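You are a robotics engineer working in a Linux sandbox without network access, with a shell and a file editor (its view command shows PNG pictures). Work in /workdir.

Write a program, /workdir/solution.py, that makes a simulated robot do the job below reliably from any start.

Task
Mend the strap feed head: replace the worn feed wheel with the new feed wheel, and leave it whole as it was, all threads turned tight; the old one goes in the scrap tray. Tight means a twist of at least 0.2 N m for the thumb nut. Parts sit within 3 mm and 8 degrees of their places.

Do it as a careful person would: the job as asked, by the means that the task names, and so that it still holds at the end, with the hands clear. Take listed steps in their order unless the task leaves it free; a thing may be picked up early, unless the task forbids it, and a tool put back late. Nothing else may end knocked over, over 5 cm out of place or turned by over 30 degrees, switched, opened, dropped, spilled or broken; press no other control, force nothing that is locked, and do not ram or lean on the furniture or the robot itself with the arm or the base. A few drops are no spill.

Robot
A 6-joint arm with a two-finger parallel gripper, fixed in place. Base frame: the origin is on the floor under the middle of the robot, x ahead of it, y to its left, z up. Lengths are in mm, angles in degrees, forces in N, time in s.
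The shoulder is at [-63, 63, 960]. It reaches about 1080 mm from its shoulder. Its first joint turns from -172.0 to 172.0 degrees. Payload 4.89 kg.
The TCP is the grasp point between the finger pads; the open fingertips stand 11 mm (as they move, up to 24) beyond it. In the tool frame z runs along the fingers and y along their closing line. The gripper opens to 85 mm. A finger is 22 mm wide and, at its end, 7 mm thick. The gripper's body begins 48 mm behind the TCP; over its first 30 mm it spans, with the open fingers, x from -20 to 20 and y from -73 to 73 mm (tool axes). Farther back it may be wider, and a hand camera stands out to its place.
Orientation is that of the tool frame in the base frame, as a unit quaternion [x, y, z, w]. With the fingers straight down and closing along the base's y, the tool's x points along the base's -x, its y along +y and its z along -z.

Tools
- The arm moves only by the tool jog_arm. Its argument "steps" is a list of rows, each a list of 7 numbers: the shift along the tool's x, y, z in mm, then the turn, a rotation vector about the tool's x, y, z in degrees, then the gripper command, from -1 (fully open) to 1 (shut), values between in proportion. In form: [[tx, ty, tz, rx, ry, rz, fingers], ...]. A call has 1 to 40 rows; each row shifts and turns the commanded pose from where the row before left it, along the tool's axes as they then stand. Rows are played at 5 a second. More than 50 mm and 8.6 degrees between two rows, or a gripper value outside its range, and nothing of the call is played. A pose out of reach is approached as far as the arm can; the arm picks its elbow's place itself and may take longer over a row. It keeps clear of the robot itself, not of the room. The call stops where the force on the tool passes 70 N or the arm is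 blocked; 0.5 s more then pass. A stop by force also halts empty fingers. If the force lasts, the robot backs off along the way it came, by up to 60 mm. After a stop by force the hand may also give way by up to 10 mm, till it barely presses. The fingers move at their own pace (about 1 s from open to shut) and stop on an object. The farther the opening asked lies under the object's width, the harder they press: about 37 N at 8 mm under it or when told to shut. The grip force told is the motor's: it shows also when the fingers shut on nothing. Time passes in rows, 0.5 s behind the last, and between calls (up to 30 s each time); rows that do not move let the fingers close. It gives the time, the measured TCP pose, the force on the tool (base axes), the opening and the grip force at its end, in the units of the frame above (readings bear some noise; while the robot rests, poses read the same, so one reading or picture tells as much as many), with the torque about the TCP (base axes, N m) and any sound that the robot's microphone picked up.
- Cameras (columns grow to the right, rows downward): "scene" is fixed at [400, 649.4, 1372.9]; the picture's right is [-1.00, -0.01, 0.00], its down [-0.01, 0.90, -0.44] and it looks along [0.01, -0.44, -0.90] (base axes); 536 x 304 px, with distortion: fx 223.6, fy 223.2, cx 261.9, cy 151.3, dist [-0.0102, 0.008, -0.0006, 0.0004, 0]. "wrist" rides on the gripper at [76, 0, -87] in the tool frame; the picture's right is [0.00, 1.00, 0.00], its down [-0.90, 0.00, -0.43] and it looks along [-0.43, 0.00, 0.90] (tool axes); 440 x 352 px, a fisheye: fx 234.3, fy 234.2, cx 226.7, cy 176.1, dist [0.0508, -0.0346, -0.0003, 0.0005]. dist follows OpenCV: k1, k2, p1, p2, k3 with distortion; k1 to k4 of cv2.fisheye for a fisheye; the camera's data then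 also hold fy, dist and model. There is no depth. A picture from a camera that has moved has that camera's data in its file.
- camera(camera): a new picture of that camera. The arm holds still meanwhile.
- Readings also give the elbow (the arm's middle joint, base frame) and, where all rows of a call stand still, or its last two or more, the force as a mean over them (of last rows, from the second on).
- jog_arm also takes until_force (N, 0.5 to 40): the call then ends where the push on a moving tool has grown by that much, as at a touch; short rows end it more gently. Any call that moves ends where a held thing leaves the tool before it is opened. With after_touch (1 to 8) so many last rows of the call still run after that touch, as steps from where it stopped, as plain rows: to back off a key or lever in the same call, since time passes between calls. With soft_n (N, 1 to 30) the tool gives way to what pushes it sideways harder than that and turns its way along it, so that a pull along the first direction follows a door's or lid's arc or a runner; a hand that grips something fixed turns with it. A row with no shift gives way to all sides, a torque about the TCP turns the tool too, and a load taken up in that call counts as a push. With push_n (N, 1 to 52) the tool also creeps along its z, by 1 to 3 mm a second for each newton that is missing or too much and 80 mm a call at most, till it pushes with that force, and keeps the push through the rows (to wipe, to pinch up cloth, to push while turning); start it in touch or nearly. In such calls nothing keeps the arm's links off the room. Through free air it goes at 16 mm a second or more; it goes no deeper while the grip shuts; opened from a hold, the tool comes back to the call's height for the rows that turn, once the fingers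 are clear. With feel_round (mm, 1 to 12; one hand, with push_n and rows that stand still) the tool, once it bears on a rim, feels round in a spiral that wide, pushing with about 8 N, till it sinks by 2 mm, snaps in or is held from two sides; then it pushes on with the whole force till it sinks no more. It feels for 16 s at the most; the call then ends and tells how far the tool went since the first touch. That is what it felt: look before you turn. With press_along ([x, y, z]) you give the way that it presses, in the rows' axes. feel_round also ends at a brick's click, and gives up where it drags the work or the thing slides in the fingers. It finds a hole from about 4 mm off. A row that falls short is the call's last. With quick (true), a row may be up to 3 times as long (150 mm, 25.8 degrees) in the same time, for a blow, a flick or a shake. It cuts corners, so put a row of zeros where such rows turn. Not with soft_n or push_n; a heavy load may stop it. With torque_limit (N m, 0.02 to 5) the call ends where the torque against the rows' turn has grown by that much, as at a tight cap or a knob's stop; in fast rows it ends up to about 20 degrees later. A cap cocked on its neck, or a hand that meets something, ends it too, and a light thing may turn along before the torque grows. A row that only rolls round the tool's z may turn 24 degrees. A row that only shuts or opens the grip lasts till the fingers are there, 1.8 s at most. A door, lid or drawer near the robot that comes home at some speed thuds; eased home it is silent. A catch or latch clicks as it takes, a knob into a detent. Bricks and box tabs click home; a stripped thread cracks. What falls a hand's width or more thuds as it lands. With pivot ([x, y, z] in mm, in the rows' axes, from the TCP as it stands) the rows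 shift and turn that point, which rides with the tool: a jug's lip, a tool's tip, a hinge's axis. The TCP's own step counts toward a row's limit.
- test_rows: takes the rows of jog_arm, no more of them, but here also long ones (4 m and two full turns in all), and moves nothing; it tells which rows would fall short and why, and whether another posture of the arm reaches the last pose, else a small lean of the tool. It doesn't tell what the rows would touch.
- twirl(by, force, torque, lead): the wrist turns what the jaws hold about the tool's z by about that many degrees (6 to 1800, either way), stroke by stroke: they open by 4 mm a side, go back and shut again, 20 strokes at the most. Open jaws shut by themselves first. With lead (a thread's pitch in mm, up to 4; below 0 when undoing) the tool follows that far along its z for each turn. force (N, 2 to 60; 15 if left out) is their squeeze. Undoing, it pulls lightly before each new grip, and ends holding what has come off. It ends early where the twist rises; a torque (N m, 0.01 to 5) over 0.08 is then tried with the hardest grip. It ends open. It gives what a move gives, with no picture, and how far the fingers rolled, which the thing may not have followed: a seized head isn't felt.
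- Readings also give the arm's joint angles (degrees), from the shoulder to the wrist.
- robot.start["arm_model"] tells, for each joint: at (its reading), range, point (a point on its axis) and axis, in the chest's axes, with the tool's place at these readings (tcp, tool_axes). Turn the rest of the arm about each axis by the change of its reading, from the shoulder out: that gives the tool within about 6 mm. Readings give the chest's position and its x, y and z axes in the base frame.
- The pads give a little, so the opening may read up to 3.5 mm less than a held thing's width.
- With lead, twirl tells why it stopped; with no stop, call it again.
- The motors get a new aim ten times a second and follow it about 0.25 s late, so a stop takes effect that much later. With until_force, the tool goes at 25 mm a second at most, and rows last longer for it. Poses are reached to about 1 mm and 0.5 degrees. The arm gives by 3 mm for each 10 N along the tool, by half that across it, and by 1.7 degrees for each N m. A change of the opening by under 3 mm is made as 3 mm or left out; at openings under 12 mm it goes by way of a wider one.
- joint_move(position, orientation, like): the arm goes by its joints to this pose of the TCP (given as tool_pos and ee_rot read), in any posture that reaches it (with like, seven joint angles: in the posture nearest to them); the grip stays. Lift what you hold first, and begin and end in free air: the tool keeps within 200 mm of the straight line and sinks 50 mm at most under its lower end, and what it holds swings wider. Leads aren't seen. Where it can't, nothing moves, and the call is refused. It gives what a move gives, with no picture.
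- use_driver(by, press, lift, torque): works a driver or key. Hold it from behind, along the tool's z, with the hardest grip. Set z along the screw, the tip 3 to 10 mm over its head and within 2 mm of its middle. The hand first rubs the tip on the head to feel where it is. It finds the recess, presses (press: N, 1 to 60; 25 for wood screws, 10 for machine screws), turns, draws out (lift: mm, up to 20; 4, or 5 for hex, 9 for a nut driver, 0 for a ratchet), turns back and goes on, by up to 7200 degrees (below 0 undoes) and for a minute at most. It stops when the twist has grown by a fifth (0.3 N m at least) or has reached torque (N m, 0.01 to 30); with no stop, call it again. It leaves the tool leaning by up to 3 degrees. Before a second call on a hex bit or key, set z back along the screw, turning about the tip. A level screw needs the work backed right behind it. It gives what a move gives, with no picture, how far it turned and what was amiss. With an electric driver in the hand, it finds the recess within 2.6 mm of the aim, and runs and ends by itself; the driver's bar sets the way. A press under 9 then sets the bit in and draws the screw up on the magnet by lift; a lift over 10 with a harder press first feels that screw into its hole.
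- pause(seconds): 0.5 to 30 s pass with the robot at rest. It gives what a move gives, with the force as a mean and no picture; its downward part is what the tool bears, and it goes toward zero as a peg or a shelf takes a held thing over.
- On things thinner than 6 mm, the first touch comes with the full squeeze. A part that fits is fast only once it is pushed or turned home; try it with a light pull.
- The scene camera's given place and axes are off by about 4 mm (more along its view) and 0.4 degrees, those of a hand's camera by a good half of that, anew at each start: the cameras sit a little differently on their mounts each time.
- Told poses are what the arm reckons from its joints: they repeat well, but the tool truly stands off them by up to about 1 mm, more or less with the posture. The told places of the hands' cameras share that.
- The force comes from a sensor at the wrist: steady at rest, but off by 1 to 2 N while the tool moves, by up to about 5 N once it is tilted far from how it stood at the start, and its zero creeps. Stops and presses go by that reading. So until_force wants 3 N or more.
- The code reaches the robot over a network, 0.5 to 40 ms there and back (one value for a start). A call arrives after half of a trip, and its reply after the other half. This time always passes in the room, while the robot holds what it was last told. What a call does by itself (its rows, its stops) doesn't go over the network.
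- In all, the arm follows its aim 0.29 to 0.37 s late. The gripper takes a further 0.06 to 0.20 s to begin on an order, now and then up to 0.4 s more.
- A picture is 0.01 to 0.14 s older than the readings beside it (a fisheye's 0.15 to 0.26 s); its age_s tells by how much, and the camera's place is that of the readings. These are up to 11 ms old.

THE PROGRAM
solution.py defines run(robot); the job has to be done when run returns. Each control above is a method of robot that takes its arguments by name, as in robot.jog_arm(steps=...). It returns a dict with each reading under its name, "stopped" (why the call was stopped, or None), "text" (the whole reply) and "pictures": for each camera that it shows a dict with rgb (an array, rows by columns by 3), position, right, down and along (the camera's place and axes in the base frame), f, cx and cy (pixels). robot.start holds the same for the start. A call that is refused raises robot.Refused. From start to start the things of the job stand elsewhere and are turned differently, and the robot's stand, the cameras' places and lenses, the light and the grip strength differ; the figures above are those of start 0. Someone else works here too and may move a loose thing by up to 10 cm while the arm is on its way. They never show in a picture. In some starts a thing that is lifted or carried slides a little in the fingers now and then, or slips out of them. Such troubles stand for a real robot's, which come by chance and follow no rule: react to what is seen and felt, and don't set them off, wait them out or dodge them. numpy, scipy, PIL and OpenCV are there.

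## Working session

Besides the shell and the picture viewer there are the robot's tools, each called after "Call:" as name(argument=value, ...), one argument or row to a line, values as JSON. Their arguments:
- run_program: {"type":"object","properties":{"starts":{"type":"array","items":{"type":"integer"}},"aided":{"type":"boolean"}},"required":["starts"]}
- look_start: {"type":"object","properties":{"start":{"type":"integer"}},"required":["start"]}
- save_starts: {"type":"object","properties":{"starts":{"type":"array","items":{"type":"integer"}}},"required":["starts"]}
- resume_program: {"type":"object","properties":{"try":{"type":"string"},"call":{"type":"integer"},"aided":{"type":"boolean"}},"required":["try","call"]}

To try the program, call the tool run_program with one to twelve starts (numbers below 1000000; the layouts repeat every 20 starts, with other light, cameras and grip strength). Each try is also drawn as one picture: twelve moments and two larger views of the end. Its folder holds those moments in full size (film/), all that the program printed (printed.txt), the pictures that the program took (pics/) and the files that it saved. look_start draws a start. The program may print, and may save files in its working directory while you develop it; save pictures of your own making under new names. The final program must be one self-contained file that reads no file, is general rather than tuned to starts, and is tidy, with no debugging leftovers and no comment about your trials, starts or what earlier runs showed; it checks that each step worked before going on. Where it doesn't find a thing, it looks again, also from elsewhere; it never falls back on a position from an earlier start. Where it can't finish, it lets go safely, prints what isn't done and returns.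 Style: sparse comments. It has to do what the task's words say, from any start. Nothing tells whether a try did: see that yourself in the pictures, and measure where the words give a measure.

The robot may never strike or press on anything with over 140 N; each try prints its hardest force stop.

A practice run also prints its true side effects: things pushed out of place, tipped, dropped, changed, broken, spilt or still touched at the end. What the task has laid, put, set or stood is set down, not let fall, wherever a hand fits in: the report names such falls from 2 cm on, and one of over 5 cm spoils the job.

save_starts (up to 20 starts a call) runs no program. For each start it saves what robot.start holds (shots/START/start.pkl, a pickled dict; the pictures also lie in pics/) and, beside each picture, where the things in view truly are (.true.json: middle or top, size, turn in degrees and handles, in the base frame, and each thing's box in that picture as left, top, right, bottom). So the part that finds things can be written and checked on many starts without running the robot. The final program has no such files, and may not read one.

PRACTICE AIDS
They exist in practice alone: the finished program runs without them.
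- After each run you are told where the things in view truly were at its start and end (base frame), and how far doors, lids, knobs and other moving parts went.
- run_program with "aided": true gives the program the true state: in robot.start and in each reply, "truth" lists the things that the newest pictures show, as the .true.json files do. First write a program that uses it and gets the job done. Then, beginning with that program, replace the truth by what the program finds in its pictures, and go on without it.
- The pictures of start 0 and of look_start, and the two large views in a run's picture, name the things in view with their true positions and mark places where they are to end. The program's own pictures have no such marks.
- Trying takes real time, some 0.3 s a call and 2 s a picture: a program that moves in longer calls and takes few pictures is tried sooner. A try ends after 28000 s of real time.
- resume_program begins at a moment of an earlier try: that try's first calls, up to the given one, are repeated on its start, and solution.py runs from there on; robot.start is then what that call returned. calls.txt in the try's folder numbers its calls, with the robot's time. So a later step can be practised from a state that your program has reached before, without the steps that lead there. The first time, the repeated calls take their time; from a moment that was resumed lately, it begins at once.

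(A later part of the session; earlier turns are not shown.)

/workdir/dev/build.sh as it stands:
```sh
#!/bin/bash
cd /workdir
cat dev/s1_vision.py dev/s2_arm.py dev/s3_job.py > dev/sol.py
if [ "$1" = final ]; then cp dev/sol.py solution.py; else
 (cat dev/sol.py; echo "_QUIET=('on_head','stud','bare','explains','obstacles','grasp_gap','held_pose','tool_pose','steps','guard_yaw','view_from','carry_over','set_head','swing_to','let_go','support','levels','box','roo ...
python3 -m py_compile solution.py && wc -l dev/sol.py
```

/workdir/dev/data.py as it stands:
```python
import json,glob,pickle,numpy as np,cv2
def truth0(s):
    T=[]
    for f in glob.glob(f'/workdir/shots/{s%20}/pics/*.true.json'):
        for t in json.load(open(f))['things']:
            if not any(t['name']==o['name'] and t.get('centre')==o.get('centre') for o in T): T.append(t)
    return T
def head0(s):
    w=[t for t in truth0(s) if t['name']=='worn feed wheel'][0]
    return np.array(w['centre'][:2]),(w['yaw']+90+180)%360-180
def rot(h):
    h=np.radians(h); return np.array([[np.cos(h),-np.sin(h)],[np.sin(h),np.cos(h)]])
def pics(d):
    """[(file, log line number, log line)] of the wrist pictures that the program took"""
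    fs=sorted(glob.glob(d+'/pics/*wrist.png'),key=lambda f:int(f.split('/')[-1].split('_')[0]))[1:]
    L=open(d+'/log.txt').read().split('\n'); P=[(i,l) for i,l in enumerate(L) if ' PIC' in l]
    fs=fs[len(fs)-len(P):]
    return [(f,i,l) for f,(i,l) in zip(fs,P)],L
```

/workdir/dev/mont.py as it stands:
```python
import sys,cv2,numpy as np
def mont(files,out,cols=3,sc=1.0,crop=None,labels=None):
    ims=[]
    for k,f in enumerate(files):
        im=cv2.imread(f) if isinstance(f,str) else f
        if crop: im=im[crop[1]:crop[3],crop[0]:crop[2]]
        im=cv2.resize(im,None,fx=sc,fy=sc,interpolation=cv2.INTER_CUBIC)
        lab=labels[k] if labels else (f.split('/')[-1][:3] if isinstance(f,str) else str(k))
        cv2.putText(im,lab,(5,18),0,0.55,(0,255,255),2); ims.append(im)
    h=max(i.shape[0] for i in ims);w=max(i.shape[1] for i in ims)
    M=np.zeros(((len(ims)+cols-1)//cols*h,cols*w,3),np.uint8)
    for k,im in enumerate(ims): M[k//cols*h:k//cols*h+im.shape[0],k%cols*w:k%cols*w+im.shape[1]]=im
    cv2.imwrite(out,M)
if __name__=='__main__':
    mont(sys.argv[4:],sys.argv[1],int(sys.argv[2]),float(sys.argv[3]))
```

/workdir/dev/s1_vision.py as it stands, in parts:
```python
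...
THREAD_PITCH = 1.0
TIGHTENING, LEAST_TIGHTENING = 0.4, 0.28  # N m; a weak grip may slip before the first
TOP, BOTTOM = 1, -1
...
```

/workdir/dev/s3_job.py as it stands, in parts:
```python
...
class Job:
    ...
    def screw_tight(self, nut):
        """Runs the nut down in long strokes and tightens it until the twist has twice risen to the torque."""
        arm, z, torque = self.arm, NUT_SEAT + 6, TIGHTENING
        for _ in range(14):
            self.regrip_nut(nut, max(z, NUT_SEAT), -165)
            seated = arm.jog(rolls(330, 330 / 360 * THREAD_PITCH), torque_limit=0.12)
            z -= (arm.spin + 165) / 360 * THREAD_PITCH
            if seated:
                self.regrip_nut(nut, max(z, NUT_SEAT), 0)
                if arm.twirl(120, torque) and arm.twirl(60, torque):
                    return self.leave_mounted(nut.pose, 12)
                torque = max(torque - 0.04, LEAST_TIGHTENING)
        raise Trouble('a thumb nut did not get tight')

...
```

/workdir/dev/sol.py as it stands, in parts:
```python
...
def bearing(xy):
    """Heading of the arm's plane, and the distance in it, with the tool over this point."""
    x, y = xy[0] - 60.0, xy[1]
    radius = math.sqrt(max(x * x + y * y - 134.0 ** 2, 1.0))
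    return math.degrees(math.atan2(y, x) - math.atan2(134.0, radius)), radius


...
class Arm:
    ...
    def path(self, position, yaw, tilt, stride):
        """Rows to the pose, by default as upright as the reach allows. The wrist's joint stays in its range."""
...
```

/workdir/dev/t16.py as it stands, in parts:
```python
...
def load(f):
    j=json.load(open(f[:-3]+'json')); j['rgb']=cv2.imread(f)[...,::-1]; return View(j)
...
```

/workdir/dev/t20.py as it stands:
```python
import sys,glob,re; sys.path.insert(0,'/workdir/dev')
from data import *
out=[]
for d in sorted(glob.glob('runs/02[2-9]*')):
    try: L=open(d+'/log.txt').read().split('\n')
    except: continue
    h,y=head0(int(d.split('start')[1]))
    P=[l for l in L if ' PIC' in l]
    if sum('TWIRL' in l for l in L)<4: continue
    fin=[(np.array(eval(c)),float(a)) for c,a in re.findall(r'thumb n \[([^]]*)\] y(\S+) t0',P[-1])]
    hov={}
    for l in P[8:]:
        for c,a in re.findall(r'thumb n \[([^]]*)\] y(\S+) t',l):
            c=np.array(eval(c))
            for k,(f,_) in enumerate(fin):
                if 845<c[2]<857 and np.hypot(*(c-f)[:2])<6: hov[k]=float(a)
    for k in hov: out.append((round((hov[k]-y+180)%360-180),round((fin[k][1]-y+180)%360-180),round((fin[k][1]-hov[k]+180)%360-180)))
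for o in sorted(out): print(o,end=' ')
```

```bash
cd /workdir; python3 dev/summ.py 'runs/033*'; sed -i "s#runs/02\[2-9\]\*#'+sys.argv[1]+'#; s#glob.glob(''+sys.argv\[1\]+'')#glob.glob(sys.argv[1])#" dev/t20.py; python3 dev/t20.py 'runs/033*'
```

```text
80 g40 |th u7 |th u7 |gu |sh |wo |ne |sh |gu h(-11.1,-0.7) SLID exT0:0.41 |th 7s T45 T0 |th 7s T45 T34
81 g42 |th u7 |th u7 |gu |sh |wo |ne |sh |gu h(1.6,-1.5) h(1.6,-1.2) |th 7s T42 T1 |th 7s T27 T0
82 g37 |th u7 |th u7 |gu |sh |wo |ne nogrip exT0:0.42 SLIP@872 exT0:0.43 SLIP@782 exT0:0.43 |sh feel |gu |th SLIP@878 exT180:0.52 relay exT90:0.30 relay exT44:0.49 relay SLIP@879 exT180:0.57 relay exT180:0.58 relay exT90:0.32 relay exT44:0.48 relay exT0:0.46 7s T120! 1s T8 T0 |th 7s T18 T0
83 g36 |th u7 |th u7 |gu |sh |wo |ne nogrip exT0:0.49 |sh feel |gu |th 7s T18 T26 |th feel 7s T20 T60! 1s T27 T0
84 g42 |th u7 |th u7 |gu |sh |wo |ne |sh |gu nogrip exT0:0.33 |th feel 7s T34 T46 |th 7s T43 T0
85 g42 |th u7 |th u7 |gu |sh |wo |ne |sh feel |gu |th 7s T45 T0 |th exT0:0.57 SLIP@784 exT0:0.57 7s T120! 1s T0 T60! 1s T120! 1s T0 T0
86 g44 |th u7 |th u7 |gu |sh |wo |ne |sh |gu |th 7s T8 T0 |th 7s T120! 1s T0 T0
87 g49 |th u7 |th u7 |gu |sh |wo |ne nogrip exT0:0.38 |sh feel |gu SLIP@865 exT0:0.26 |th 7s T17 T0 |th 7s T7 T0
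88 g45 |th u7 |th u7 |gu |sh |wo |ne |sh feel |gu |th 8s T44 T0 |th 7s T18 T0
89 g40 |th u7 |th u7 |gu |sh |wo |ne |sh feel |gu |th 7s T21 T27 |th 7s T46 T1
(-18, -52, -34) (-16, -46, -30) (0, -33, -33) (15, -17, -32) (42, 11, -31) (46, 14, -32) (49, 14, -35) (55, 24, -31) (57, 26, -31) (59, 27, -32) (59, 27, -32) (59, 29, -30) (59, 29, -30) (60, 30, -30) (60, 31, -29) (60, 31, -29) (61, 30, -31) (62, 32, -30) (85, 53, -32) (107, 76, -31) 
```

```bash
cd /workdir; for d in runs/029* runs/033* runs/030*; do awk '/> fit_cap/{p=1} p&&/until_force.: 20/{print} /< fit_cap/{p=0}' $d/log.txt | sed -E "s/.*p \[[^]]* ([0-9.]+)\] F \[[^]]* ([-0-9.]+)\].*(heard: [^']*).*/\1 \2 \3/" | cut -c1-150; done | sort | uniq -c | sort -rn | head -30; awk '/> lift_off <shaft/{p=1} p{print} /< lift_off/{if(p)exit}' runs/033_start81/log.txt | cut -c1-220
```

```text
      3 809.1 0.9 heard: snap
      1 809.7 0.3 heard: snap
      1 809.4 0.6 heard: snap
      1 809.2 1.7 heard: snap
      1 809.1 1.4 heard: snap
      1 809.1 1.1 heard: snap
      1 809.0 3.7 heard: snap
      1 809.0 2.2 heard: snap
      1 808.9 1.1 heard: snap
      1 808.9 0.6 heard: snap
      1 808.9 0.3 heard: snap
      1 808.8 1.7 heard: snap
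      1 808.8 1.2 heard: snap
      1 808.8 1.1 heard: snap
      1 808.7 1.2 heard: snap
      1 808.6 1.1 heard: snap
      1 808.2 2.4 heard: snap
      1    #258 t460 n15 dz12.0 rz-0 {'until_force': 20} p [656.3, -373.1, 809.5] F [0.7, -0.5, 0.7] Mz 0.0 gap 25.9 37 j 2 stopped in row 13: the force on th
      1    #228 t416 n15 dz12.0 rz-0 {'until_force': 20} p [349.7, -628.6, 809.1] F [0.7, -0.4, 1.4] Mz 0.03 gap 25.2 44 j 14 stopped in row 13: the force on 
      1    #211 t390 n15 dz12.0 rz0 {'until_force': 20} p [628.7, 150.0, 808.7] F [-0.4, 0.6, 1.1] Mz 0.0 gap 25.9 37 j 1 stopped in row 12: the force on the 
      1    #196 t366 n15 dz12.0 rz-0 {'until_force': 20} p [621.2, -338.4, 808.4] F [1.2, 0.7, 0.5] Mz -0.02 gap 25.7 42 j 2 stopped in row 13: the force on t
      1    #194 t362 n15 dz12.0 rz0 {'until_force': 20} p [300.1, -627.9, 808.9] F [0.6, -0.6, 1.0] Mz -0.02 gap 25.8 40 j 10 stopped in row 13: the force on 
  > lift_off <shaft cap [628.85 349.7  783.    -0.05] t0>
   > grip_mounted <shaft cap [628.85 349.7  783.    -0.05] t0> -0.05 41
    #128 t253 n9 dz-0.2 rz90  p [628.4, 348.5, 880.7] F [0.0, -0.1, 0.2] Mz -0.01 gap 41.2 0 j 20  
    #129 t254 n3 dz47.2 rz-0  p [628.8, 349.1, 832.9] F [0.8, 0.2, 0.3] Mz -0.02 gap 41.2 0 j 20  
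    #130 t256 n6 dz24.0 rz-0 {'until_force': 8} p [629.0, 349.1, 808.9] F [0.3, 0.0, 0.6] Mz 0.0 gap 41.2 0 j 20  
    > shut_on <shaft cap [628.85 349.7  783.    -0.05] t0>
     #131 t257 n1 dz0.0 rz0  p [629.2, 349.7, 809.1] F [0.4, 2.2, 1.2] Mz 0.01 gap 26.0 42 j 20  
    < shut_on True hold [  0.     0.   -26.     0.07] at [629.2  349.7  783.1   -0.27]
   < grip_mounted None hold [  0.     0.   -26.     0.07] at [629.2  349.7  783.1   -0.27]
   #132 t258 n2 dz-0.0 rz0  p [629.2, 349.7, 809.1] F [0.1, 2.5, 1.1] Mz 0.01 gap 26.0 42 j 20  
   > draw_up 40 35
    #133 t262 n14 dz-40.0 rz-0 {'until_force': 35} p [629.3, 349.1, 850.0] F [0.0, -0.1, 0.4] Mz -0.01 gap 26.0 42 j 20  ['heard: pop']
   < draw_up None hold [  0.     0.   -26.     0.07] at [629.3  349.1  824.    -0.27]
  < lift_off None hold [  0.     0.   -26.     0.07] at [629.3  349.1  824.    -0.27]
```

```bash
cd /workdir; for d in runs/029* runs/033* runs/030* runs/025* runs/028*; do n=$(awk '/> fit_cap/{p=1} p{print} /< fit_cap/{p=0}' $d/log.txt | grep -c "heard: snap"); m=$(awk '/> fit_cap/{p=1} p&&/until_force.: 20/{print} /< fit_cap/{p=0}' $d/log.txt | grep -c "heard: snap"); f=$(grep -c "< fit_cap True" $d/log.txt); [ "$m" = 0 ] && [ $f != 0 ] && echo $d any=$n; done; awk '/> fit_cap/{p=1} p{print} /< fit_cap/{p=0}' runs/033_start89/log.txt | grep -v PIC | sed 's/  */ /g' | cut -c1-330 | tail -16
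```

```text
runs/029_start31 any=1
runs/033_start82 any=1
runs/033_start83 any=1
runs/033_start85 any=1
runs/033_start89 any=1
runs/025_start60 any=1
runs/025_start68 any=1
runs/028_start72 any=1
runs/028_start78 any=1
 > look_at_held
 < look_at_held 0.62 hold [ 0.62 0.42 -26. 62.87] at [ 300.42 -629.62 815.1 -26.96]
 #191 t354 n2 dz14.0 rz0 p [299.2, -627.8, 827.5] F [-0.3, -0.2, 0.2] Mz 0.0 gap 25.8 40 j 9 
 < line_up True hold [ 0.62 0.42 -26. 62.87] at [ 299.62 -628.42 801.5 -26.96]
 > sinks_to 787.50 4
 #192 t356 n14 dz19.6 rz-0 {'until_force': 4} p [299.5, -628.8, 817.8] F [0.6, 0.5, 0.4] Mz 0.01 gap 25.8 40 j 9 stopped in row 10: the force on the tool changed by as much as was ask 
 < sinks_to False hold [ 0.62 0.42 -26. 62.87] at [ 299.92 -629.42 791.8 -26.96]
 > feel_in 787.50
 #193 t359 n2 dz0.0 rz0 {'push_n': 8, 'feel_round': 4} p [300.0, -627.9, 808.9] F [0.8, 0.3, 1.3] Mz 0.01 gap 25.8 40 j 9 stopped in row 2: it sank and bears again, or is held from two sides; ['the tool went since the first touch: [0.4, 0.6, -8.4]', 'heard: snap']
 < feel_in True hold [ 0.62 0.42 -26. 62.87] at [ 300.42 -628.52 782.9 -26.96]
 #194 t362 n15 dz12.0 rz0 {'until_force': 20} p [300.1, -627.9, 808.9] F [0.6, -0.6, 1.0] Mz -0.02 gap 25.8 40 j 10 stopped in row 13: the force on the tool changed by as much as was ask 
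 > leave_mounted [ 299.59 -628.89 783. -89.97] 16
 #195 t363 n1 dz0.0 rz0 p [300.1, -627.9, 808.9] F [-0.2, 0.2, 0.6] Mz 0.01 gap 42.2 0 j 10 
 #196 t364 n3 dz-71.4 rz0 p [299.5, -628.3, 879.2] F [0.0, -0.5, -0.2] Mz -0.01 gap 42.2 0 j 9 
 < leave_mounted True hold None at None
 < fit_cap True hold None at None
```

```bash
cd /workdir; sed -i 's/TIGHTENING, LEAST_TIGHTENING = 0.4, 0.28/TIGHTENING, LEAST_TIGHTENING = 0.4, 0.25/' dev/s1_vision.py; sed -i 's/torque - 0.04,/torque - 0.05,/' dev/s3_job.py; grep -n "TIGHTENING" dev/s[13]_*.py; dev/build.sh final; grep -nE "truth|open\(|pickle|_L\(" solution.py; tail -16 solution.py
```

```text
dev/s1_vision.py:28:TIGHTENING, LEAST_TIGHTENING = 0.4, 0.25  # N m; a weak grip may slip before the first
dev/s3_job.py:745:        arm, z, torque = self.arm, NUT_SEAT + 6, TIGHTENING
dev/s3_job.py:754:                torque = max(torque - 0.05, LEAST_TIGHTENING)
1323 dev/sol.py
        with contextlib.suppress(*failures):
            self.arm.rise(960)


def run(robot):
    job = Job(robot)
    steps = job.steps()
    for index, (name, step) in enumerate(steps):
        try:
            step()
        except (Trouble, robot.Refused) as trouble:
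            print('Stopped: %s. Not done: %s.' % (trouble, '; '.join(name for name, _ in steps[index:])))
            break
    else:
        print('The feed wheel is replaced and the head is closed.')
    job.withdraw()
```

Call:
run_program(
  starts=[100,101,102,103,104,105,106,107,108,109],
)

```text
start 100: the program ran to its end; ended at 751 s after 380 calls; force stops 0; side effects: none; picture: runs/034_start100/film.png
truly, at the start (base frame, mm): feed wheel middle [636.0, 614.0, 750.0], turned 87.0 degrees; guard middle [615.0, 350.0, 816.0], turned -90.0 degrees; shaft cap middle [629.0, 350.0, 791.0], turned -90.0 degrees; thumb nut middle [629.0, 432.0, 817.0], turned -90.0 degrees; thumb nut middle [629.0, 268.0, 817.0], turned -90.0 degrees; worn feed wheel middle [629.0, 350.0, 773.0], turned -90.0 degrees; scrap tray top [498.0, 118.0, 744.0], turned -100.0 degrees
truly, at the end (base frame, mm): feed wheel middle [629.0, 350.0, 773.0], turned 92.0 degrees; guard middle [616.0, 350.0, 816.0], turned -90.0 degrees; thumb nut middle [629.0, 432.0, 817.0], turned 24.0 degrees; thumb nut middle [629.0, 268.0, 817.0], turned 100.0 degrees; worn feed wheel middle [498.0, 118.0, 754.0], turned -100.0 degrees; scrap tray top [498.0, 118.0, 744.0], turned -100.0 degrees; scrap tray middle [498.0, 118.0, 757.0], turned -100.0 degrees; leaflet middle [889.0, 234.0, 873.0], turned -101.0 degrees
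The thumb nut has got away; looking for it.
The feed wheel is replaced and the head is closed.

start 101: the program ran to its end; ended at 718 s after 354 calls; force stops 0; side effects: none; picture: runs/034_start101/film.png
truly, at the start (base frame, mm): feed wheel middle [618.0, 654.0, 750.0], turned -19.0 degrees; guard middle [615.0, 350.0, 816.0], turned -90.0 degrees; thumb nut middle [629.0, 432.0, 817.0], turned -90.0 degrees; thumb nut middle [629.0, 268.0, 817.0], turned -90.0 degrees; worn feed wheel middle [629.0, 350.0, 773.0], turned -90.0 degrees; scrap tray top [570.0, 81.0, 744.0], turned -85.0 degrees
truly, at the end (base frame, mm): feed wheel middle [629.0, 350.0, 773.0], turned -90.0 degrees; guard middle [615.0, 349.0, 816.0], turned -90.0 degrees; thumb nut middle [629.0, 432.0, 817.0], turned 25.0 degrees; thumb nut middle [629.0, 268.0, 817.0], turned 25.0 degrees; worn feed wheel middle [572.0, 80.0, 754.0], turned -84.0 degrees; scrap tray top [570.0, 81.0, 744.0], turned -85.0 degrees; scrap tray middle [570.0, 81.0, 757.0], turned -85.0 degrees
The feed wheel is replaced and the head is closed.

start 102: the program ran to its end; ended at 790 s after 411 calls; force stops 0; side effects: none; picture: runs/034_start102/film.png
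truly, at the start (base frame, mm): feed wheel middle [748.0, -160.0, 750.0], turned -82.0 degrees; guard middle [647.0, -364.0, 816.0], turned -135.0 degrees; thumb nut middle [715.0, -316.0, 817.0], turned -135.0 degrees; thumb nut middle [599.0, -432.0, 817.0], turned -135.0 degrees; worn feed wheel middle [657.0, -374.0, 773.0], turned -135.0 degrees; scrap tray top [416.0, -425.0, 744.0], turned -100.0 degrees; scrap tray middle [416.0, -425.0, 757.0], turned -100.0 degrees
truly, at the end (base frame, mm): feed wheel middle [657.0, -374.0, 773.0], turned -16.0 degrees; guard middle [647.0, -365.0, 816.0], turned -135.0 degrees; thumb nut middle [715.0, -316.0, 817.0], turned -157.0 degrees; thumb nut middle [599.0, -432.0, 817.0], turned -84.0 degrees; worn feed wheel middle [417.0, -427.0, 754.0], turned -96.0 degrees; scrap tray top [416.0, -425.0, 744.0], turned -100.0 degrees; scrap tray middle [416.0, -425.0, 757.0], turned -100.0 degrees; leaflet middle [818.0, -606.0, 873.0], turned -116.0 degrees
The thumb nut has got away; looking for it.
The new feed wheel has got away; looking for it.
The new feed wheel has got away; looking for it.
The feed wheel is replaced and the head is closed.

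start 103: the program ran to its end; ended at 484 s after 232 calls; force stops 0; side effects: feed nut0 on the floor; picture: runs/034_start103/film.png
truly, at the start (base frame, mm): feed wheel middle [458.0, 351.0, 750.0], turned 122.0 degrees; guard middle [615.0, 150.0, 816.0], turned -90.0 degrees; thumb nut middle [629.0, 232.0, 817.0], turned -90.0 degrees; thumb nut middle [629.0, 68.0, 817.0], turned -90.0 degrees; worn feed wheel middle [629.0, 150.0, 773.0], turned -90.0 degrees; scrap tray top [636.0, -105.0, 744.0], turned -81.0 degrees; leaflet middle [932.0, 111.0, 873.0], turned -101.0 degrees
truly, at the end (base frame, mm): feed wheel middle [458.0, 351.0, 750.0], turned 122.0 degrees; guard middle [615.0, 150.0, 816.0], turned -90.0 degrees; thumb nut middle [629.0, 68.0, 817.0], turned -90.0 degrees; worn feed wheel middle [629.0, 150.0, 773.0], turned -90.0 degrees; scrap tray top [636.0, -105.0, 744.0], turned -81.0 degrees; scrap tray middle [636.0, -105.0, 757.0], turned -81.0 degrees
The thumb nut has got away; looking for it.
Stopped: the thumb nut was not found. Not done: undo the first thumb nut; undo the second thumb nut; take the guard off; pull the shaft cap off; put the worn wheel in the tray; fit the new wheel; press the shaft cap on; put the guard on; screw the first thumb nut tight; screw the second thumb nut tight; check the closed head.

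start 104: the program ran to its end; ended at 714 s after 348 calls; force stops 0; side effects: none; picture: runs/034_start104/film.png
truly, at the start (base frame, mm): feed wheel middle [718.0, 459.0, 750.0], turned -155.0 degrees; guard middle [615.0, 150.0, 816.0], turned -90.0 degrees; thumb nut middle [629.0, 232.0, 817.0], turned -90.0 degrees; thumb nut middle [629.0, 68.0, 817.0], turned -90.0 degrees; worn feed wheel middle [629.0, 150.0, 773.0], turned -90.0 degrees; scrap tray top [539.0, -91.0, 744.0], turned -124.0 degrees; scrap tray middle [539.0, -91.0, 757.0], turned -124.0 degrees
truly, at the end (base frame, mm): feed wheel middle [629.0, 150.0, 773.0], turned -152.0 degrees; guard middle [616.0, 150.0, 816.0], turned -90.0 degrees; thumb nut middle [629.0, 232.0, 817.0], turned 14.0 degrees; thumb nut middle [629.0, 68.0, 817.0], turned 21.0 degrees; worn feed wheel middle [540.0, -91.0, 754.0], turned -123.0 degrees; scrap tray top [539.0, -91.0, 744.0], turned -124.0 degrees; scrap tray middle [539.0, -91.0, 757.0], turned -124.0 degrees
The feed wheel is replaced and the head is closed.

start 105: the program ran to its end; ended at 740 s after 355 calls; force stops 0; side effects: none; picture: runs/034_start105/film.png
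truly, at the start (base frame, mm): feed wheel middle [813.0, -244.0, 750.0], turned 88.0 degrees; guard middle [612.0, -329.0, 816.0], turned -135.0 degrees; shaft cap middle [622.0, -338.0, 791.0], turned -135.0 degrees; thumb nut middle [680.0, -280.0, 817.0], turned -135.0 degrees; thumb nut middle [564.0, -396.0, 817.0], turned -135.0 degrees; worn feed wheel middle [622.0, -338.0, 773.0], turned -135.0 degrees; scrap tray top [388.0, -531.0, 744.0], turned -151.0 degrees
truly, at the end (base frame, mm): feed wheel middle [622.0, -338.0, 773.0], turned 47.0 degrees; guard middle [612.0, -330.0, 816.0], turned -135.0 degrees; thumb nut middle [680.0, -280.0, 817.0], turned -14.0 degrees; thumb nut middle [564.0, -396.0, 817.0], turned -20.0 degrees; worn feed wheel middle [388.0, -531.0, 754.0], turned -152.0 degrees; scrap tray top [388.0, -531.0, 744.0], turned -151.0 degrees; scrap tray middle [388.0, -531.0, 757.0], turned -151.0 degrees; leaflet middle [715.0, -580.0, 873.0], turned -152.0 degrees
The feed wheel is replaced and the head is closed.

start 106: the program ran to its end; ended at 433 s after 242 calls; force stops 0; side effects: none; picture: runs/034_start106/film.png
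truly, at the start (base frame, mm): feed wheel middle [867.0, -150.0, 750.0], turned -155.0 degrees; guard middle [682.0, -400.0, 816.0], turned -135.0 degrees; shaft cap middle [692.0, -409.0, 791.0], turned -135.0 degrees; thumb nut middle [750.0, -351.0, 817.0], turned -135.0 degrees; thumb nut middle [634.0, -467.0, 817.0], turned -135.0 degrees; worn feed wheel middle [692.0, -409.0, 773.0], turned -135.0 degrees; scrap tray top [446.0, -518.0, 744.0], turned -115.0 degrees; scrap tray middle [446.0, -518.0, 757.0], turned -115.0 degrees
truly, at the end (base frame, mm): feed wheel middle [692.0, -410.0, 773.0], turned 166.0 degrees; guard middle [680.0, -398.0, 814.0], turned -135.0 degrees; shaft cap middle [692.0, -409.0, 791.0], turned -135.0 degrees; thumb nut middle [750.0, -293.0, 752.0], turned 1.0 degrees; thumb nut middle [567.0, -537.0, 748.0], turned -161.0 degrees; worn feed wheel middle [446.0, -519.0, 754.0], turned -105.0 degrees; scrap tray top [446.0, -518.0, 744.0], turned -115.0 degrees; leaflet middle [954.0, -561.0, 873.0], turned -140.0 degrees; scrap tray middle [446.0, -518.0, 757.0], turned -115.0 degrees
The thumb nut has got away; looking for it.
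Stopped: there is no room for the fingers round the thumb nut. Not done: screw the first thumb nut tight; screw the second thumb nut tight; check the closed head.

start 107: the program ran to its end; ended at 687 s after 339 calls; force stops 0; side effects: none; picture: runs/034_start107/film.png
truly, at the start (base frame, mm): feed wheel middle [669.0, -47.0, 750.0], turned -47.0 degrees; guard middle [647.0, -364.0, 816.0], turned -135.0 degrees; shaft cap middle [657.0, -374.0, 791.0], turned -135.0 degrees; thumb nut middle [715.0, -316.0, 817.0], turned -135.0 degrees; thumb nut middle [599.0, -432.0, 817.0], turned -135.0 degrees; worn feed wheel middle [657.0, -374.0, 773.0], turned -135.0 degrees; scrap tray top [379.0, -474.0, 744.0], turned -126.0 degrees; scrap tray middle [379.0, -474.0, 757.0], turned -126.0 degrees
truly, at the end (base frame, mm): feed wheel middle [657.0, -374.0, 773.0], turned -72.0 degrees; guard middle [647.0, -365.0, 816.0], turned -135.0 degrees; shaft cap middle [657.0, -374.0, 791.0], turned -134.0 degrees; thumb nut middle [715.0, -316.0, 817.0], turned -16.0 degrees; thumb nut middle [599.0, -432.0, 817.0], turned 7.0 degrees; worn feed wheel middle [379.0, -475.0, 754.0], turned -126.0 degrees; scrap tray top [379.0, -474.0, 744.0], turned -126.0 degrees; scrap tray middle [379.0, -474.0, 757.0], turned -126.0 degrees; leaflet middle [774.0, -596.0, 873.0], turned -145.0 degrees
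The feed wheel is replaced and the head is closed.

start 108: the program ran to its end; ended at 711 s after 341 calls; force stops 0; side effects: none; picture: runs/034_start108/film.png
truly, at the start (base frame, mm): feed wheel middle [424.0, 365.0, 750.0], turned -36.0 degrees; guard middle [615.0, 300.0, 816.0], turned -90.0 degrees; thumb nut middle [629.0, 382.0, 817.0], turned -90.0 degrees; thumb nut middle [629.0, 218.0, 817.0], turned -90.0 degrees; worn feed wheel middle [629.0, 300.0, 773.0], turned -90.0 degrees; scrap tray top [588.0, -10.0, 744.0], turned -120.0 degrees
truly, at the end (base frame, mm): feed wheel middle [629.0, 300.0, 773.0], turned -89.0 degrees; guard middle [616.0, 300.0, 816.0], turned -90.0 degrees; thumb nut middle [629.0, 382.0, 817.0], turned 23.0 degrees; thumb nut middle [629.0, 218.0, 817.0], turned -31.0 degrees; worn feed wheel middle [589.0, -11.0, 754.0], turned -120.0 degrees; scrap tray top [588.0, -10.0, 744.0], turned -120.0 degrees; scrap tray middle [588.0, -10.0, 757.0], turned -120.0 degrees; leaflet middle [893.0, 403.0, 873.0], turned -87.0 degrees
The feed wheel is replaced and the head is closed.

start 109: the program ran to its end; ended at 2 s after 1 calls; force stops 0; side effects: none; picture: runs/034_start109/film.png
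truly, at the start (base frame, mm): feed wheel middle [653.0, -472.0, 750.0], turned 149.0 degrees; guard middle [300.0, -615.0, 816.0], turned 180.0 degrees; shaft cap middle [300.0, -629.0, 791.0], turned 180.0 degrees; thumb nut middle [382.0, -629.0, 817.0], turned 180.0 degrees; thumb nut middle [218.0, -629.0, 817.0], turned 180.0 degrees; worn feed wheel middle [300.0, -629.0, 773.0], turned 180.0 degrees; scrap tray top [16.0, -575.0, 744.0], turned -155.0 degrees
truly, at the end (base frame, mm): feed wheel middle [653.0, -472.0, 750.0], turned 149.0 degrees; guard middle [300.0, -615.0, 816.0], turned 180.0 degrees; shaft cap middle [300.0, -629.0, 791.0], turned 180.0 degrees; thumb nut middle [382.0, -629.0, 817.0], turned 180.0 degrees; thumb nut middle [218.0, -629.0, 817.0], turned 180.0 degrees; worn feed wheel middle [300.0, -629.0, 773.0], turned 180.0 degrees; scrap tray top [16.0, -575.0, 744.0], turned -155.0 degrees
Stopped: the arm was stopped on its way: out of reach. Not done: find the feed head; find the new wheel and the tray; measure the head; undo the first thumb nut; undo the second thumb nut; take the guard off; pull the shaft cap off; put the worn wheel in the tray; fit the new wheel; press the shaft cap on; put the guard on; screw the first thumb nut tight; screw the second thumb nut tight; check the closed head.
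```

```bash
cd /workdir; cat runs/034_start109/calls.txt; cat runs/034_start109/pics/000_wrist.json; echo; head -c 1500 runs/034_start103/calls.txt | tail -5; wc -l runs/034_start103/calls.txt; python3 dev/mont.py dev/a.png 3 1 $(ls runs/034_start106/pics/*wrist.png | tail -6)
```

```text
1 2.0 s jog_arm
{"position": [-293.0, -745.1, 1203.1], "right": [0.0001, 1.0, -0.0005], "down": [0.9024, 0.0001, 0.4308], "along": [0.4308, -0.0005, -0.9024], "f": 234.3, "cx": 226.7, "cy": 176.1, "fy": 234.2, "dist": [0.0508, -0.0346, -0.0003, 0.0005], "model": "fisheye", "age_s": 0.186}
80 138.9 s camera
81 141.0 s jog_arm
82 141.0 s camera
83 150.1 s jog_arm
84 153.232 runs/034_start103/calls.txt
```

Call:
look_start(
  start=109,
)

```text
time_s: 0.0
tool_pos: [-216.5, -745.0, 1117.0]
ee_rot: [0.0, 1.0, 0.0, 0.0]
ft_force: [0.0, 0.0, 0.0]
moment: [0.0, 0.0, 0.0]
finger_gap: 85.3
grasp_force: 0.1
joint angles: [-120.1, 45.8, 0.0, 29.0, 74.8, 90.0, -120.0]
elbow: [-87.1, -267.1, 1256.1]
chest position: [-0.0, -0.0, 960.0]
chest axes: [[1.0, -0.0002, 0.0], [0.0002, 1.0, 0.0], [0.0, 0.0, 1.0]]
pictures: runs/035_start109/pics/000_scene.png, runs/035_start109/pics/000_wrist.png
```

View /workdir/dev/a.png

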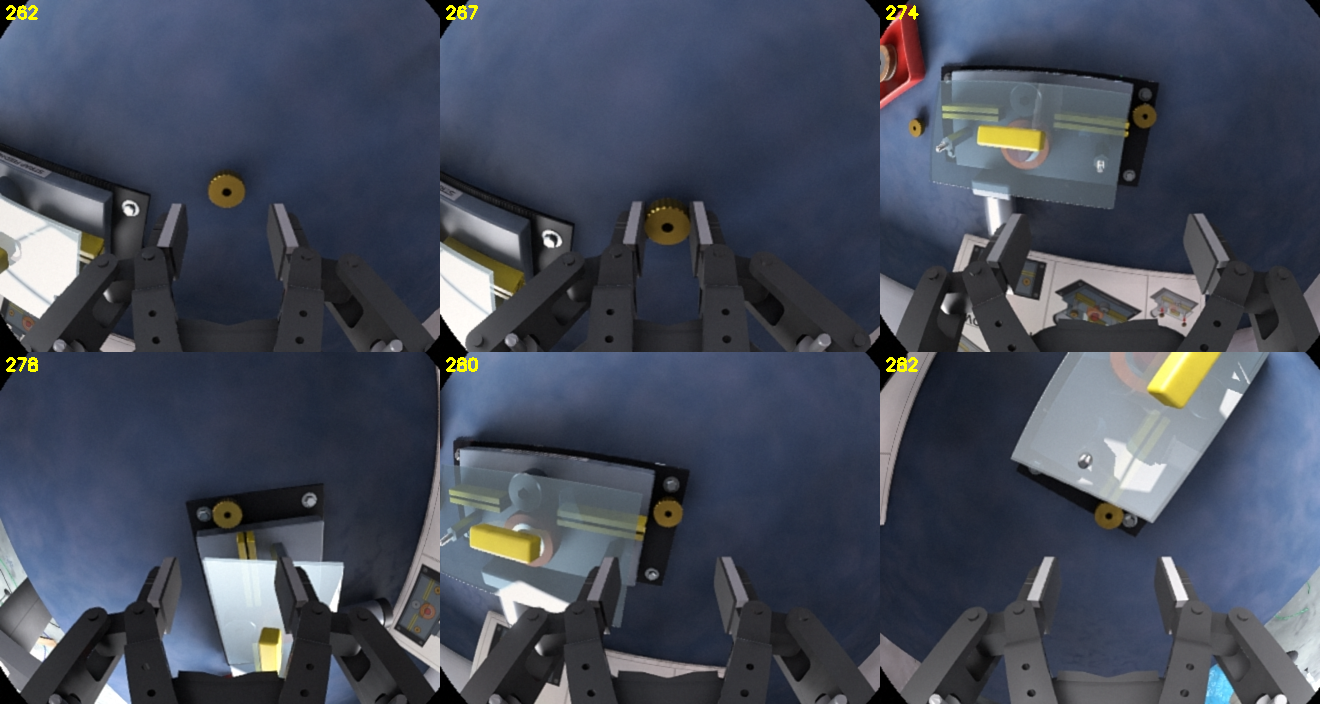

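View /workdir/runs/034_start103/film.png

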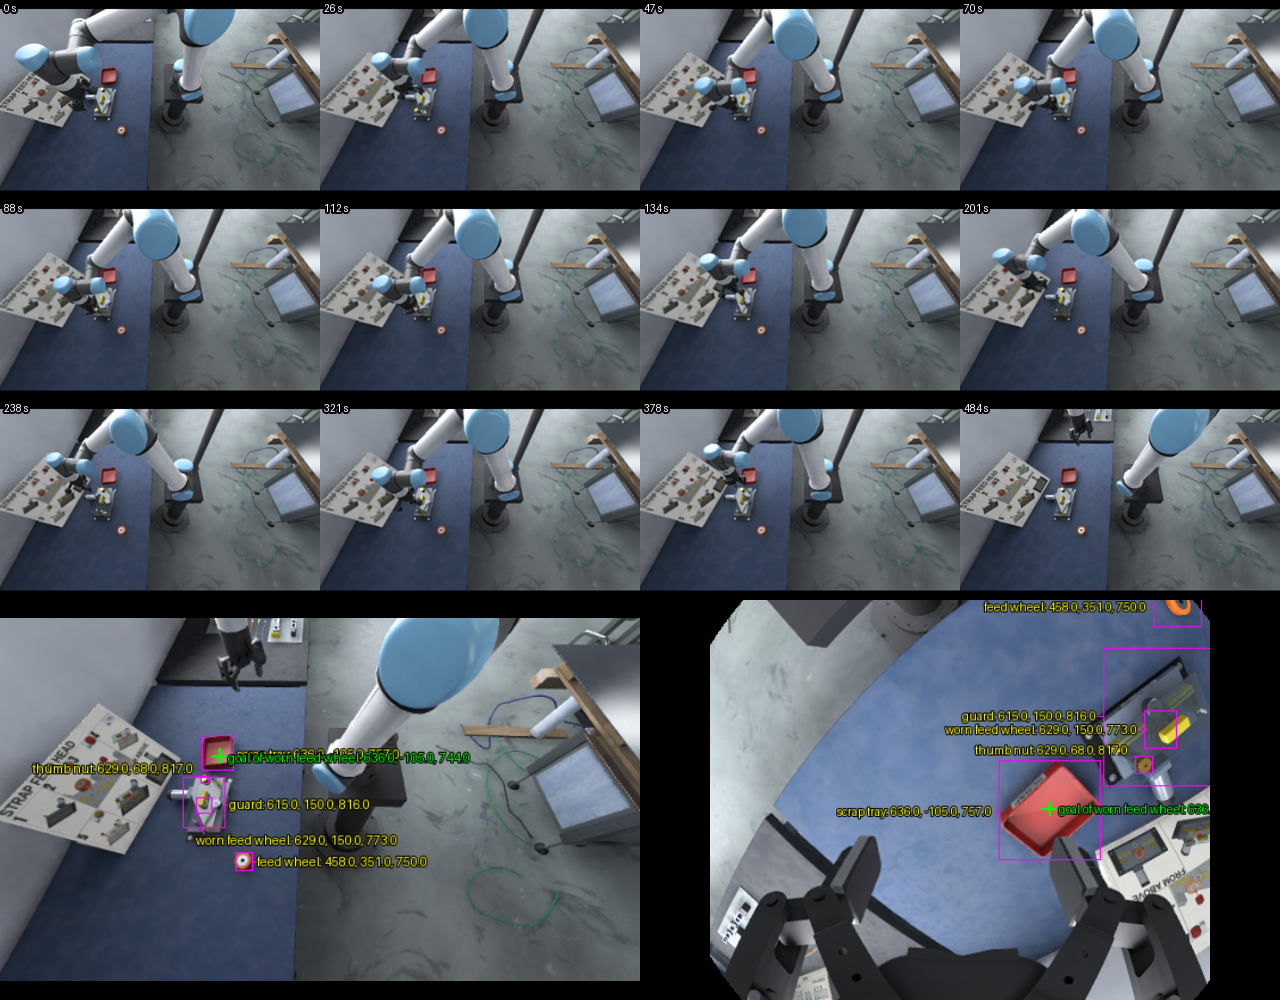

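```bash
cd /workdir; cp solution.py dev/final1.py; dev/build.sh; sed -n 56,75p runs/034_start103/calls.txt | tr '\n' ';'; for f in $(ls runs/034_start103/pics/*wrist.json | sed -n 11,14p); do echo $f; head -c 50 $f; echo; done;  python3 dev/mont.py dev/a.png 3 1 $(ls runs/034_start103/pics/*wrist.png | sed -n 12,17p)
```

```text
1323 dev/sol.py
56 106.1 s jog_arm;57 107.6 s jog_arm;58 111.0 s jog_arm;59 112.3 s jog_arm;60 113.8 s jog_arm;61 115.0 s jog_arm;62 117.6 s jog_arm;63 119.2 s jog_arm;64 120.3 s jog_arm;65 120.3 s camera;66 123.4 s jog_arm;67 124.9 s jog_arm;68 125.9 s jog_arm;69 126.0 s camera;70 128.0 s jog_arm;71 128.1 s camera;72 130.1 s jog_arm;73 130.2 s camera;74 131.4 s jog_arm;75 134.3 s jog_arm;runs/034_start103/pics/026_wrist.json
{"position": [626.5, 224.2, 986.1], "right": [1.0,
runs/034_start103/pics/084_wrist.json
{"position": [534.5, 318.5, 1005.9], "right": [-0.
runs/034_start103/pics/089_wrist.json
{"position": [615.0, 198.9, 950.4], "right": [0.93
runs/034_start103/pics/091_wrist.json
{"position": [512.5, 129.4, 950.2], "right": [0.01
```

Call:
run_program(
  starts=[109,103],
  aided=true,
)

```text
start 109: the program ran to its end; ended at 2 s after 1 calls; force stops 0; side effects: none; picture: runs/036_start109/film.png
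truly, at the start (base frame, mm): feed wheel middle [653.0, -472.0, 750.0], turned 149.0 degrees; guard middle [300.0, -615.0, 816.0], turned 180.0 degrees; shaft cap middle [300.0, -629.0, 791.0], turned 180.0 degrees; thumb nut middle [382.0, -629.0, 817.0], turned 180.0 degrees; thumb nut middle [218.0, -629.0, 817.0], turned 180.0 degrees; worn feed wheel middle [300.0, -629.0, 773.0], turned 180.0 degrees; scrap tray top [16.0, -575.0, 744.0], turned -155.0 degrees
truly, at the end (base frame, mm): feed wheel middle [653.0, -472.0, 750.0], turned 149.0 degrees; guard middle [300.0, -615.0, 816.0], turned 180.0 degrees; shaft cap middle [300.0, -629.0, 791.0], turned 180.0 degrees; thumb nut middle [382.0, -629.0, 817.0], turned 180.0 degrees; thumb nut middle [218.0, -629.0, 817.0], turned 180.0 degrees; worn feed wheel middle [300.0, -629.0, 773.0], turned 180.0 degrees; scrap tray top [16.0, -575.0, 744.0], turned -155.0 degrees
Stopped: the arm was stopped on its way: out of reach. Not done: find the feed head; find the new wheel and the tray; measure the head; undo the first thumb nut; undo the second thumb nut; take the guard off; pull the shaft cap off; put the worn wheel in the tray; fit the new wheel; press the shaft cap on; put the guard on; screw the first thumb nut tight; screw the second thumb nut tight; check the closed head.
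t 2.1 calls 1

start 103: the program ran to its end; ended at 740 s after 365 calls; force stops 0; side effects: none; picture: runs/036_start103/film.png
truly, at the start (base frame, mm): feed wheel middle [458.0, 351.0, 750.0], turned 122.0 degrees; guard middle [615.0, 150.0, 816.0], turned -90.0 degrees; thumb nut middle [629.0, 232.0, 817.0], turned -90.0 degrees; thumb nut middle [629.0, 68.0, 817.0], turned -90.0 degrees; worn feed wheel middle [629.0, 150.0, 773.0], turned -90.0 degrees; scrap tray top [636.0, -105.0, 744.0], turned -81.0 degrees; leaflet middle [932.0, 111.0, 873.0], turned -101.0 degrees
truly, at the end (base frame, mm): feed wheel middle [629.0, 150.0, 773.0], turned 94.0 degrees; guard middle [616.0, 149.0, 816.0], turned -90.0 degrees; thumb nut middle [629.0, 232.0, 817.0], turned 14.0 degrees; thumb nut middle [629.0, 68.0, 817.0], turned 17.0 degrees; worn feed wheel middle [636.0, -106.0, 754.0], turned -81.0 degrees; scrap tray top [636.0, -105.0, 744.0], turned -81.0 degrees; scrap tray middle [636.0, -105.0, 757.0], turned -81.0 degrees
The new feed wheel has got away; looking for it.
The feed wheel is replaced and the head is closed.
t 739.7 calls 365
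```

View /workdir/dev/a.png

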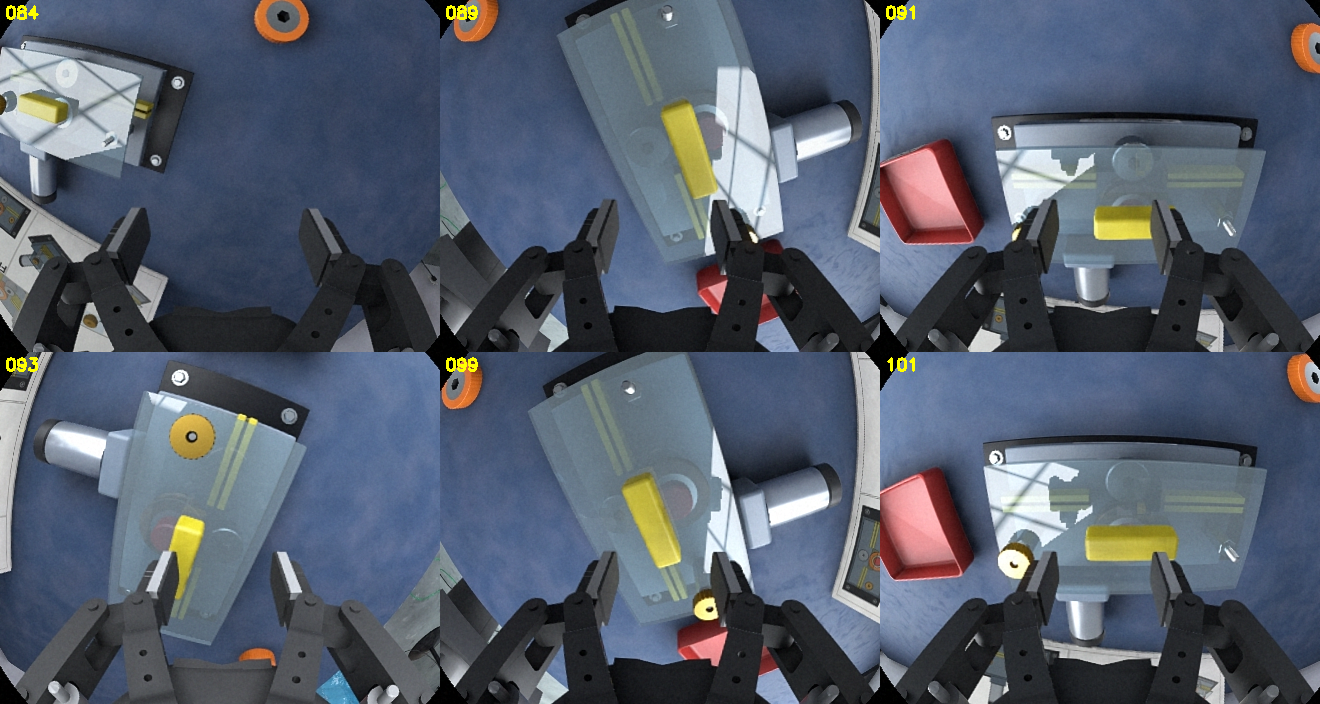

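```bash
cd /workdir; cat runs/036_start109/log.txt | cut -c1-400; for s in 9 29 49 69 89; do d=$(ls -d runs/*_start$s | tail -1); head -c 50 $d/pics/000_wrist.json; echo; done; python3 - <<'E'
import json,glob,sys
sys.path.insert(0,'/workdir/dev')
from sol import *
seen={}
for f in sorted(glob.glob('/workdir/runs/*_start*/pics/000_wrist.json'))+sorted(glob.glob('/workdir/shots/*/pics/000_wrist.json')):
    s=int(f.split('start')[1].split('/')[0]) if 'runs' in f else int(f.split('/')[3])
    j=json.load(open(f)); p=np.array(j['position'])+(76,0,-87)
    seen.setdefault(s%20,set()).add((round(bearing(p)[0]),round(bearing(p)[1],-1),round(p[2],-1)))
for k in sorted(seen): print(k,[tuple(map(int,x)) for x in sorted(seen[k])])
E
```

```text
 > find_the_head
  #1 t2 n14 dz37.0 rz83  p [-208.8, -743.0, 1116.5] F [0.1, 0.8, 0.6] Mz 0.01 gap 85.3 0 j -119  ["out of reach, approached as far as the arm can: row 1 (row 1: the arm would meet the robot's body; short by 31.0 mm and 5.0 degrees)"]
 > withdraw
 < withdraw None hold None at None
 END head None cam [0. 0. 0. 0. 0. 0.]
{"position": [395.4, -338.1, 1145.6], "right": [0.
{"position": [-52.9, -572.4, 1156.0], "right": [0.
{"position": [270.1, -357.4, 1100.5], "right": [-0
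{"position": [397.3, -375.0, 1101.2], "right": [-0
{"position": [420.3, -181.4, 1105.8], "right": [0.
0 [(-4, 480, 1020), (18, 540, 1040), (56, 580, 1120), (57, 400, 1010), (63, 450, 1060)]
1 [(-24, 410, 1050), (4, 480, 1020), (7, 560, 1080), (17, 400, 1010), (37, 500, 1080), (39, 580, 1020)]
2 [(-97, 450, 1020), (-76, 380, 1030), (-75, 580, 1070), (-59, 590, 1100), (-35, 490, 1070), (-25, 570, 1080)]
3 [(-5, 480, 1060), (-5, 520, 1090), (4, 480, 1050), (13, 550, 1020), (30, 560, 1030)]
4 [(-46, 520, 1110), (-40, 570, 1080), (-37, 410, 1020), (-9, 420, 1110), (-5, 530, 1020), (43, 530, 1050)]
5 [(-78, 520, 1110), (-68, 510, 1020), (-33, 500, 1120), (-11, 480, 1050), (-3, 470, 1070), (0, 430, 1090)]
6 [(-88, 540, 1040), (-49, 450, 1050), (-48, 530, 1030), (-32, 520, 1070), (-31, 350, 1070), (-4, 480, 1060)]
7 [(-80, 550, 1070), (-64, 480, 1060), (-50, 510, 1090), (-41, 550, 1060), (-20, 540, 1050)]
8 [(-9, 480, 1020), (23, 390, 1070), (41, 560, 1110), (47, 510, 1100), (53, 570, 1090)]
9 [(-120, 780, 1120), (-107, 560, 1070), (-68, 440, 1010), (-56, 540, 1010), (-54, 520, 1060), (-39, 450, 1020)]
10 [(3, 490, 1020), (13, 530, 1090), (16, 500, 1100), (22, 460, 1020)]
11 [(-111, 550, 1020), (-101, 590, 1080), (-69, 490, 1030)]
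12 [(-27, 570, 1030), (-23, 560, 1020), (20, 470, 1020), (35, 390, 1090)]
13 [(-82, 510, 1110), (-64, 590, 1100), (-63, 370, 1110), (-46, 500, 1070)]
14 [(-73, 470, 1070), (-48, 470, 1090), (-23, 540, 1010)]
15 [(-47, 370, 1120), (-38, 440, 1050), (-32, 540, 1030), (-3, 480, 1060)]
16 [(-47, 430, 1090), (-47, 530, 1110), (-11, 480, 1060), (8, 490, 1120)]
17 [(-23, 480, 1100), (28, 520, 1090), (32, 390, 1100), (39, 550, 1020)]
18 [(-3, 480, 1090), (0, 480, 1040), (19, 490, 1120), (20, 400, 1110)]
19 [(-90, 460, 1030), (-43, 470, 1010), (-36, 370, 1010)]
```

```bash
cd /workdir; python3 dev/mont.py dev/a.png 2 1.4 runs/036_start109/film/00_0s.png runs/036_start109/pics/000_scene.png runs/036_start109/pics/000_wrist.png
```

```text
(no output)
```

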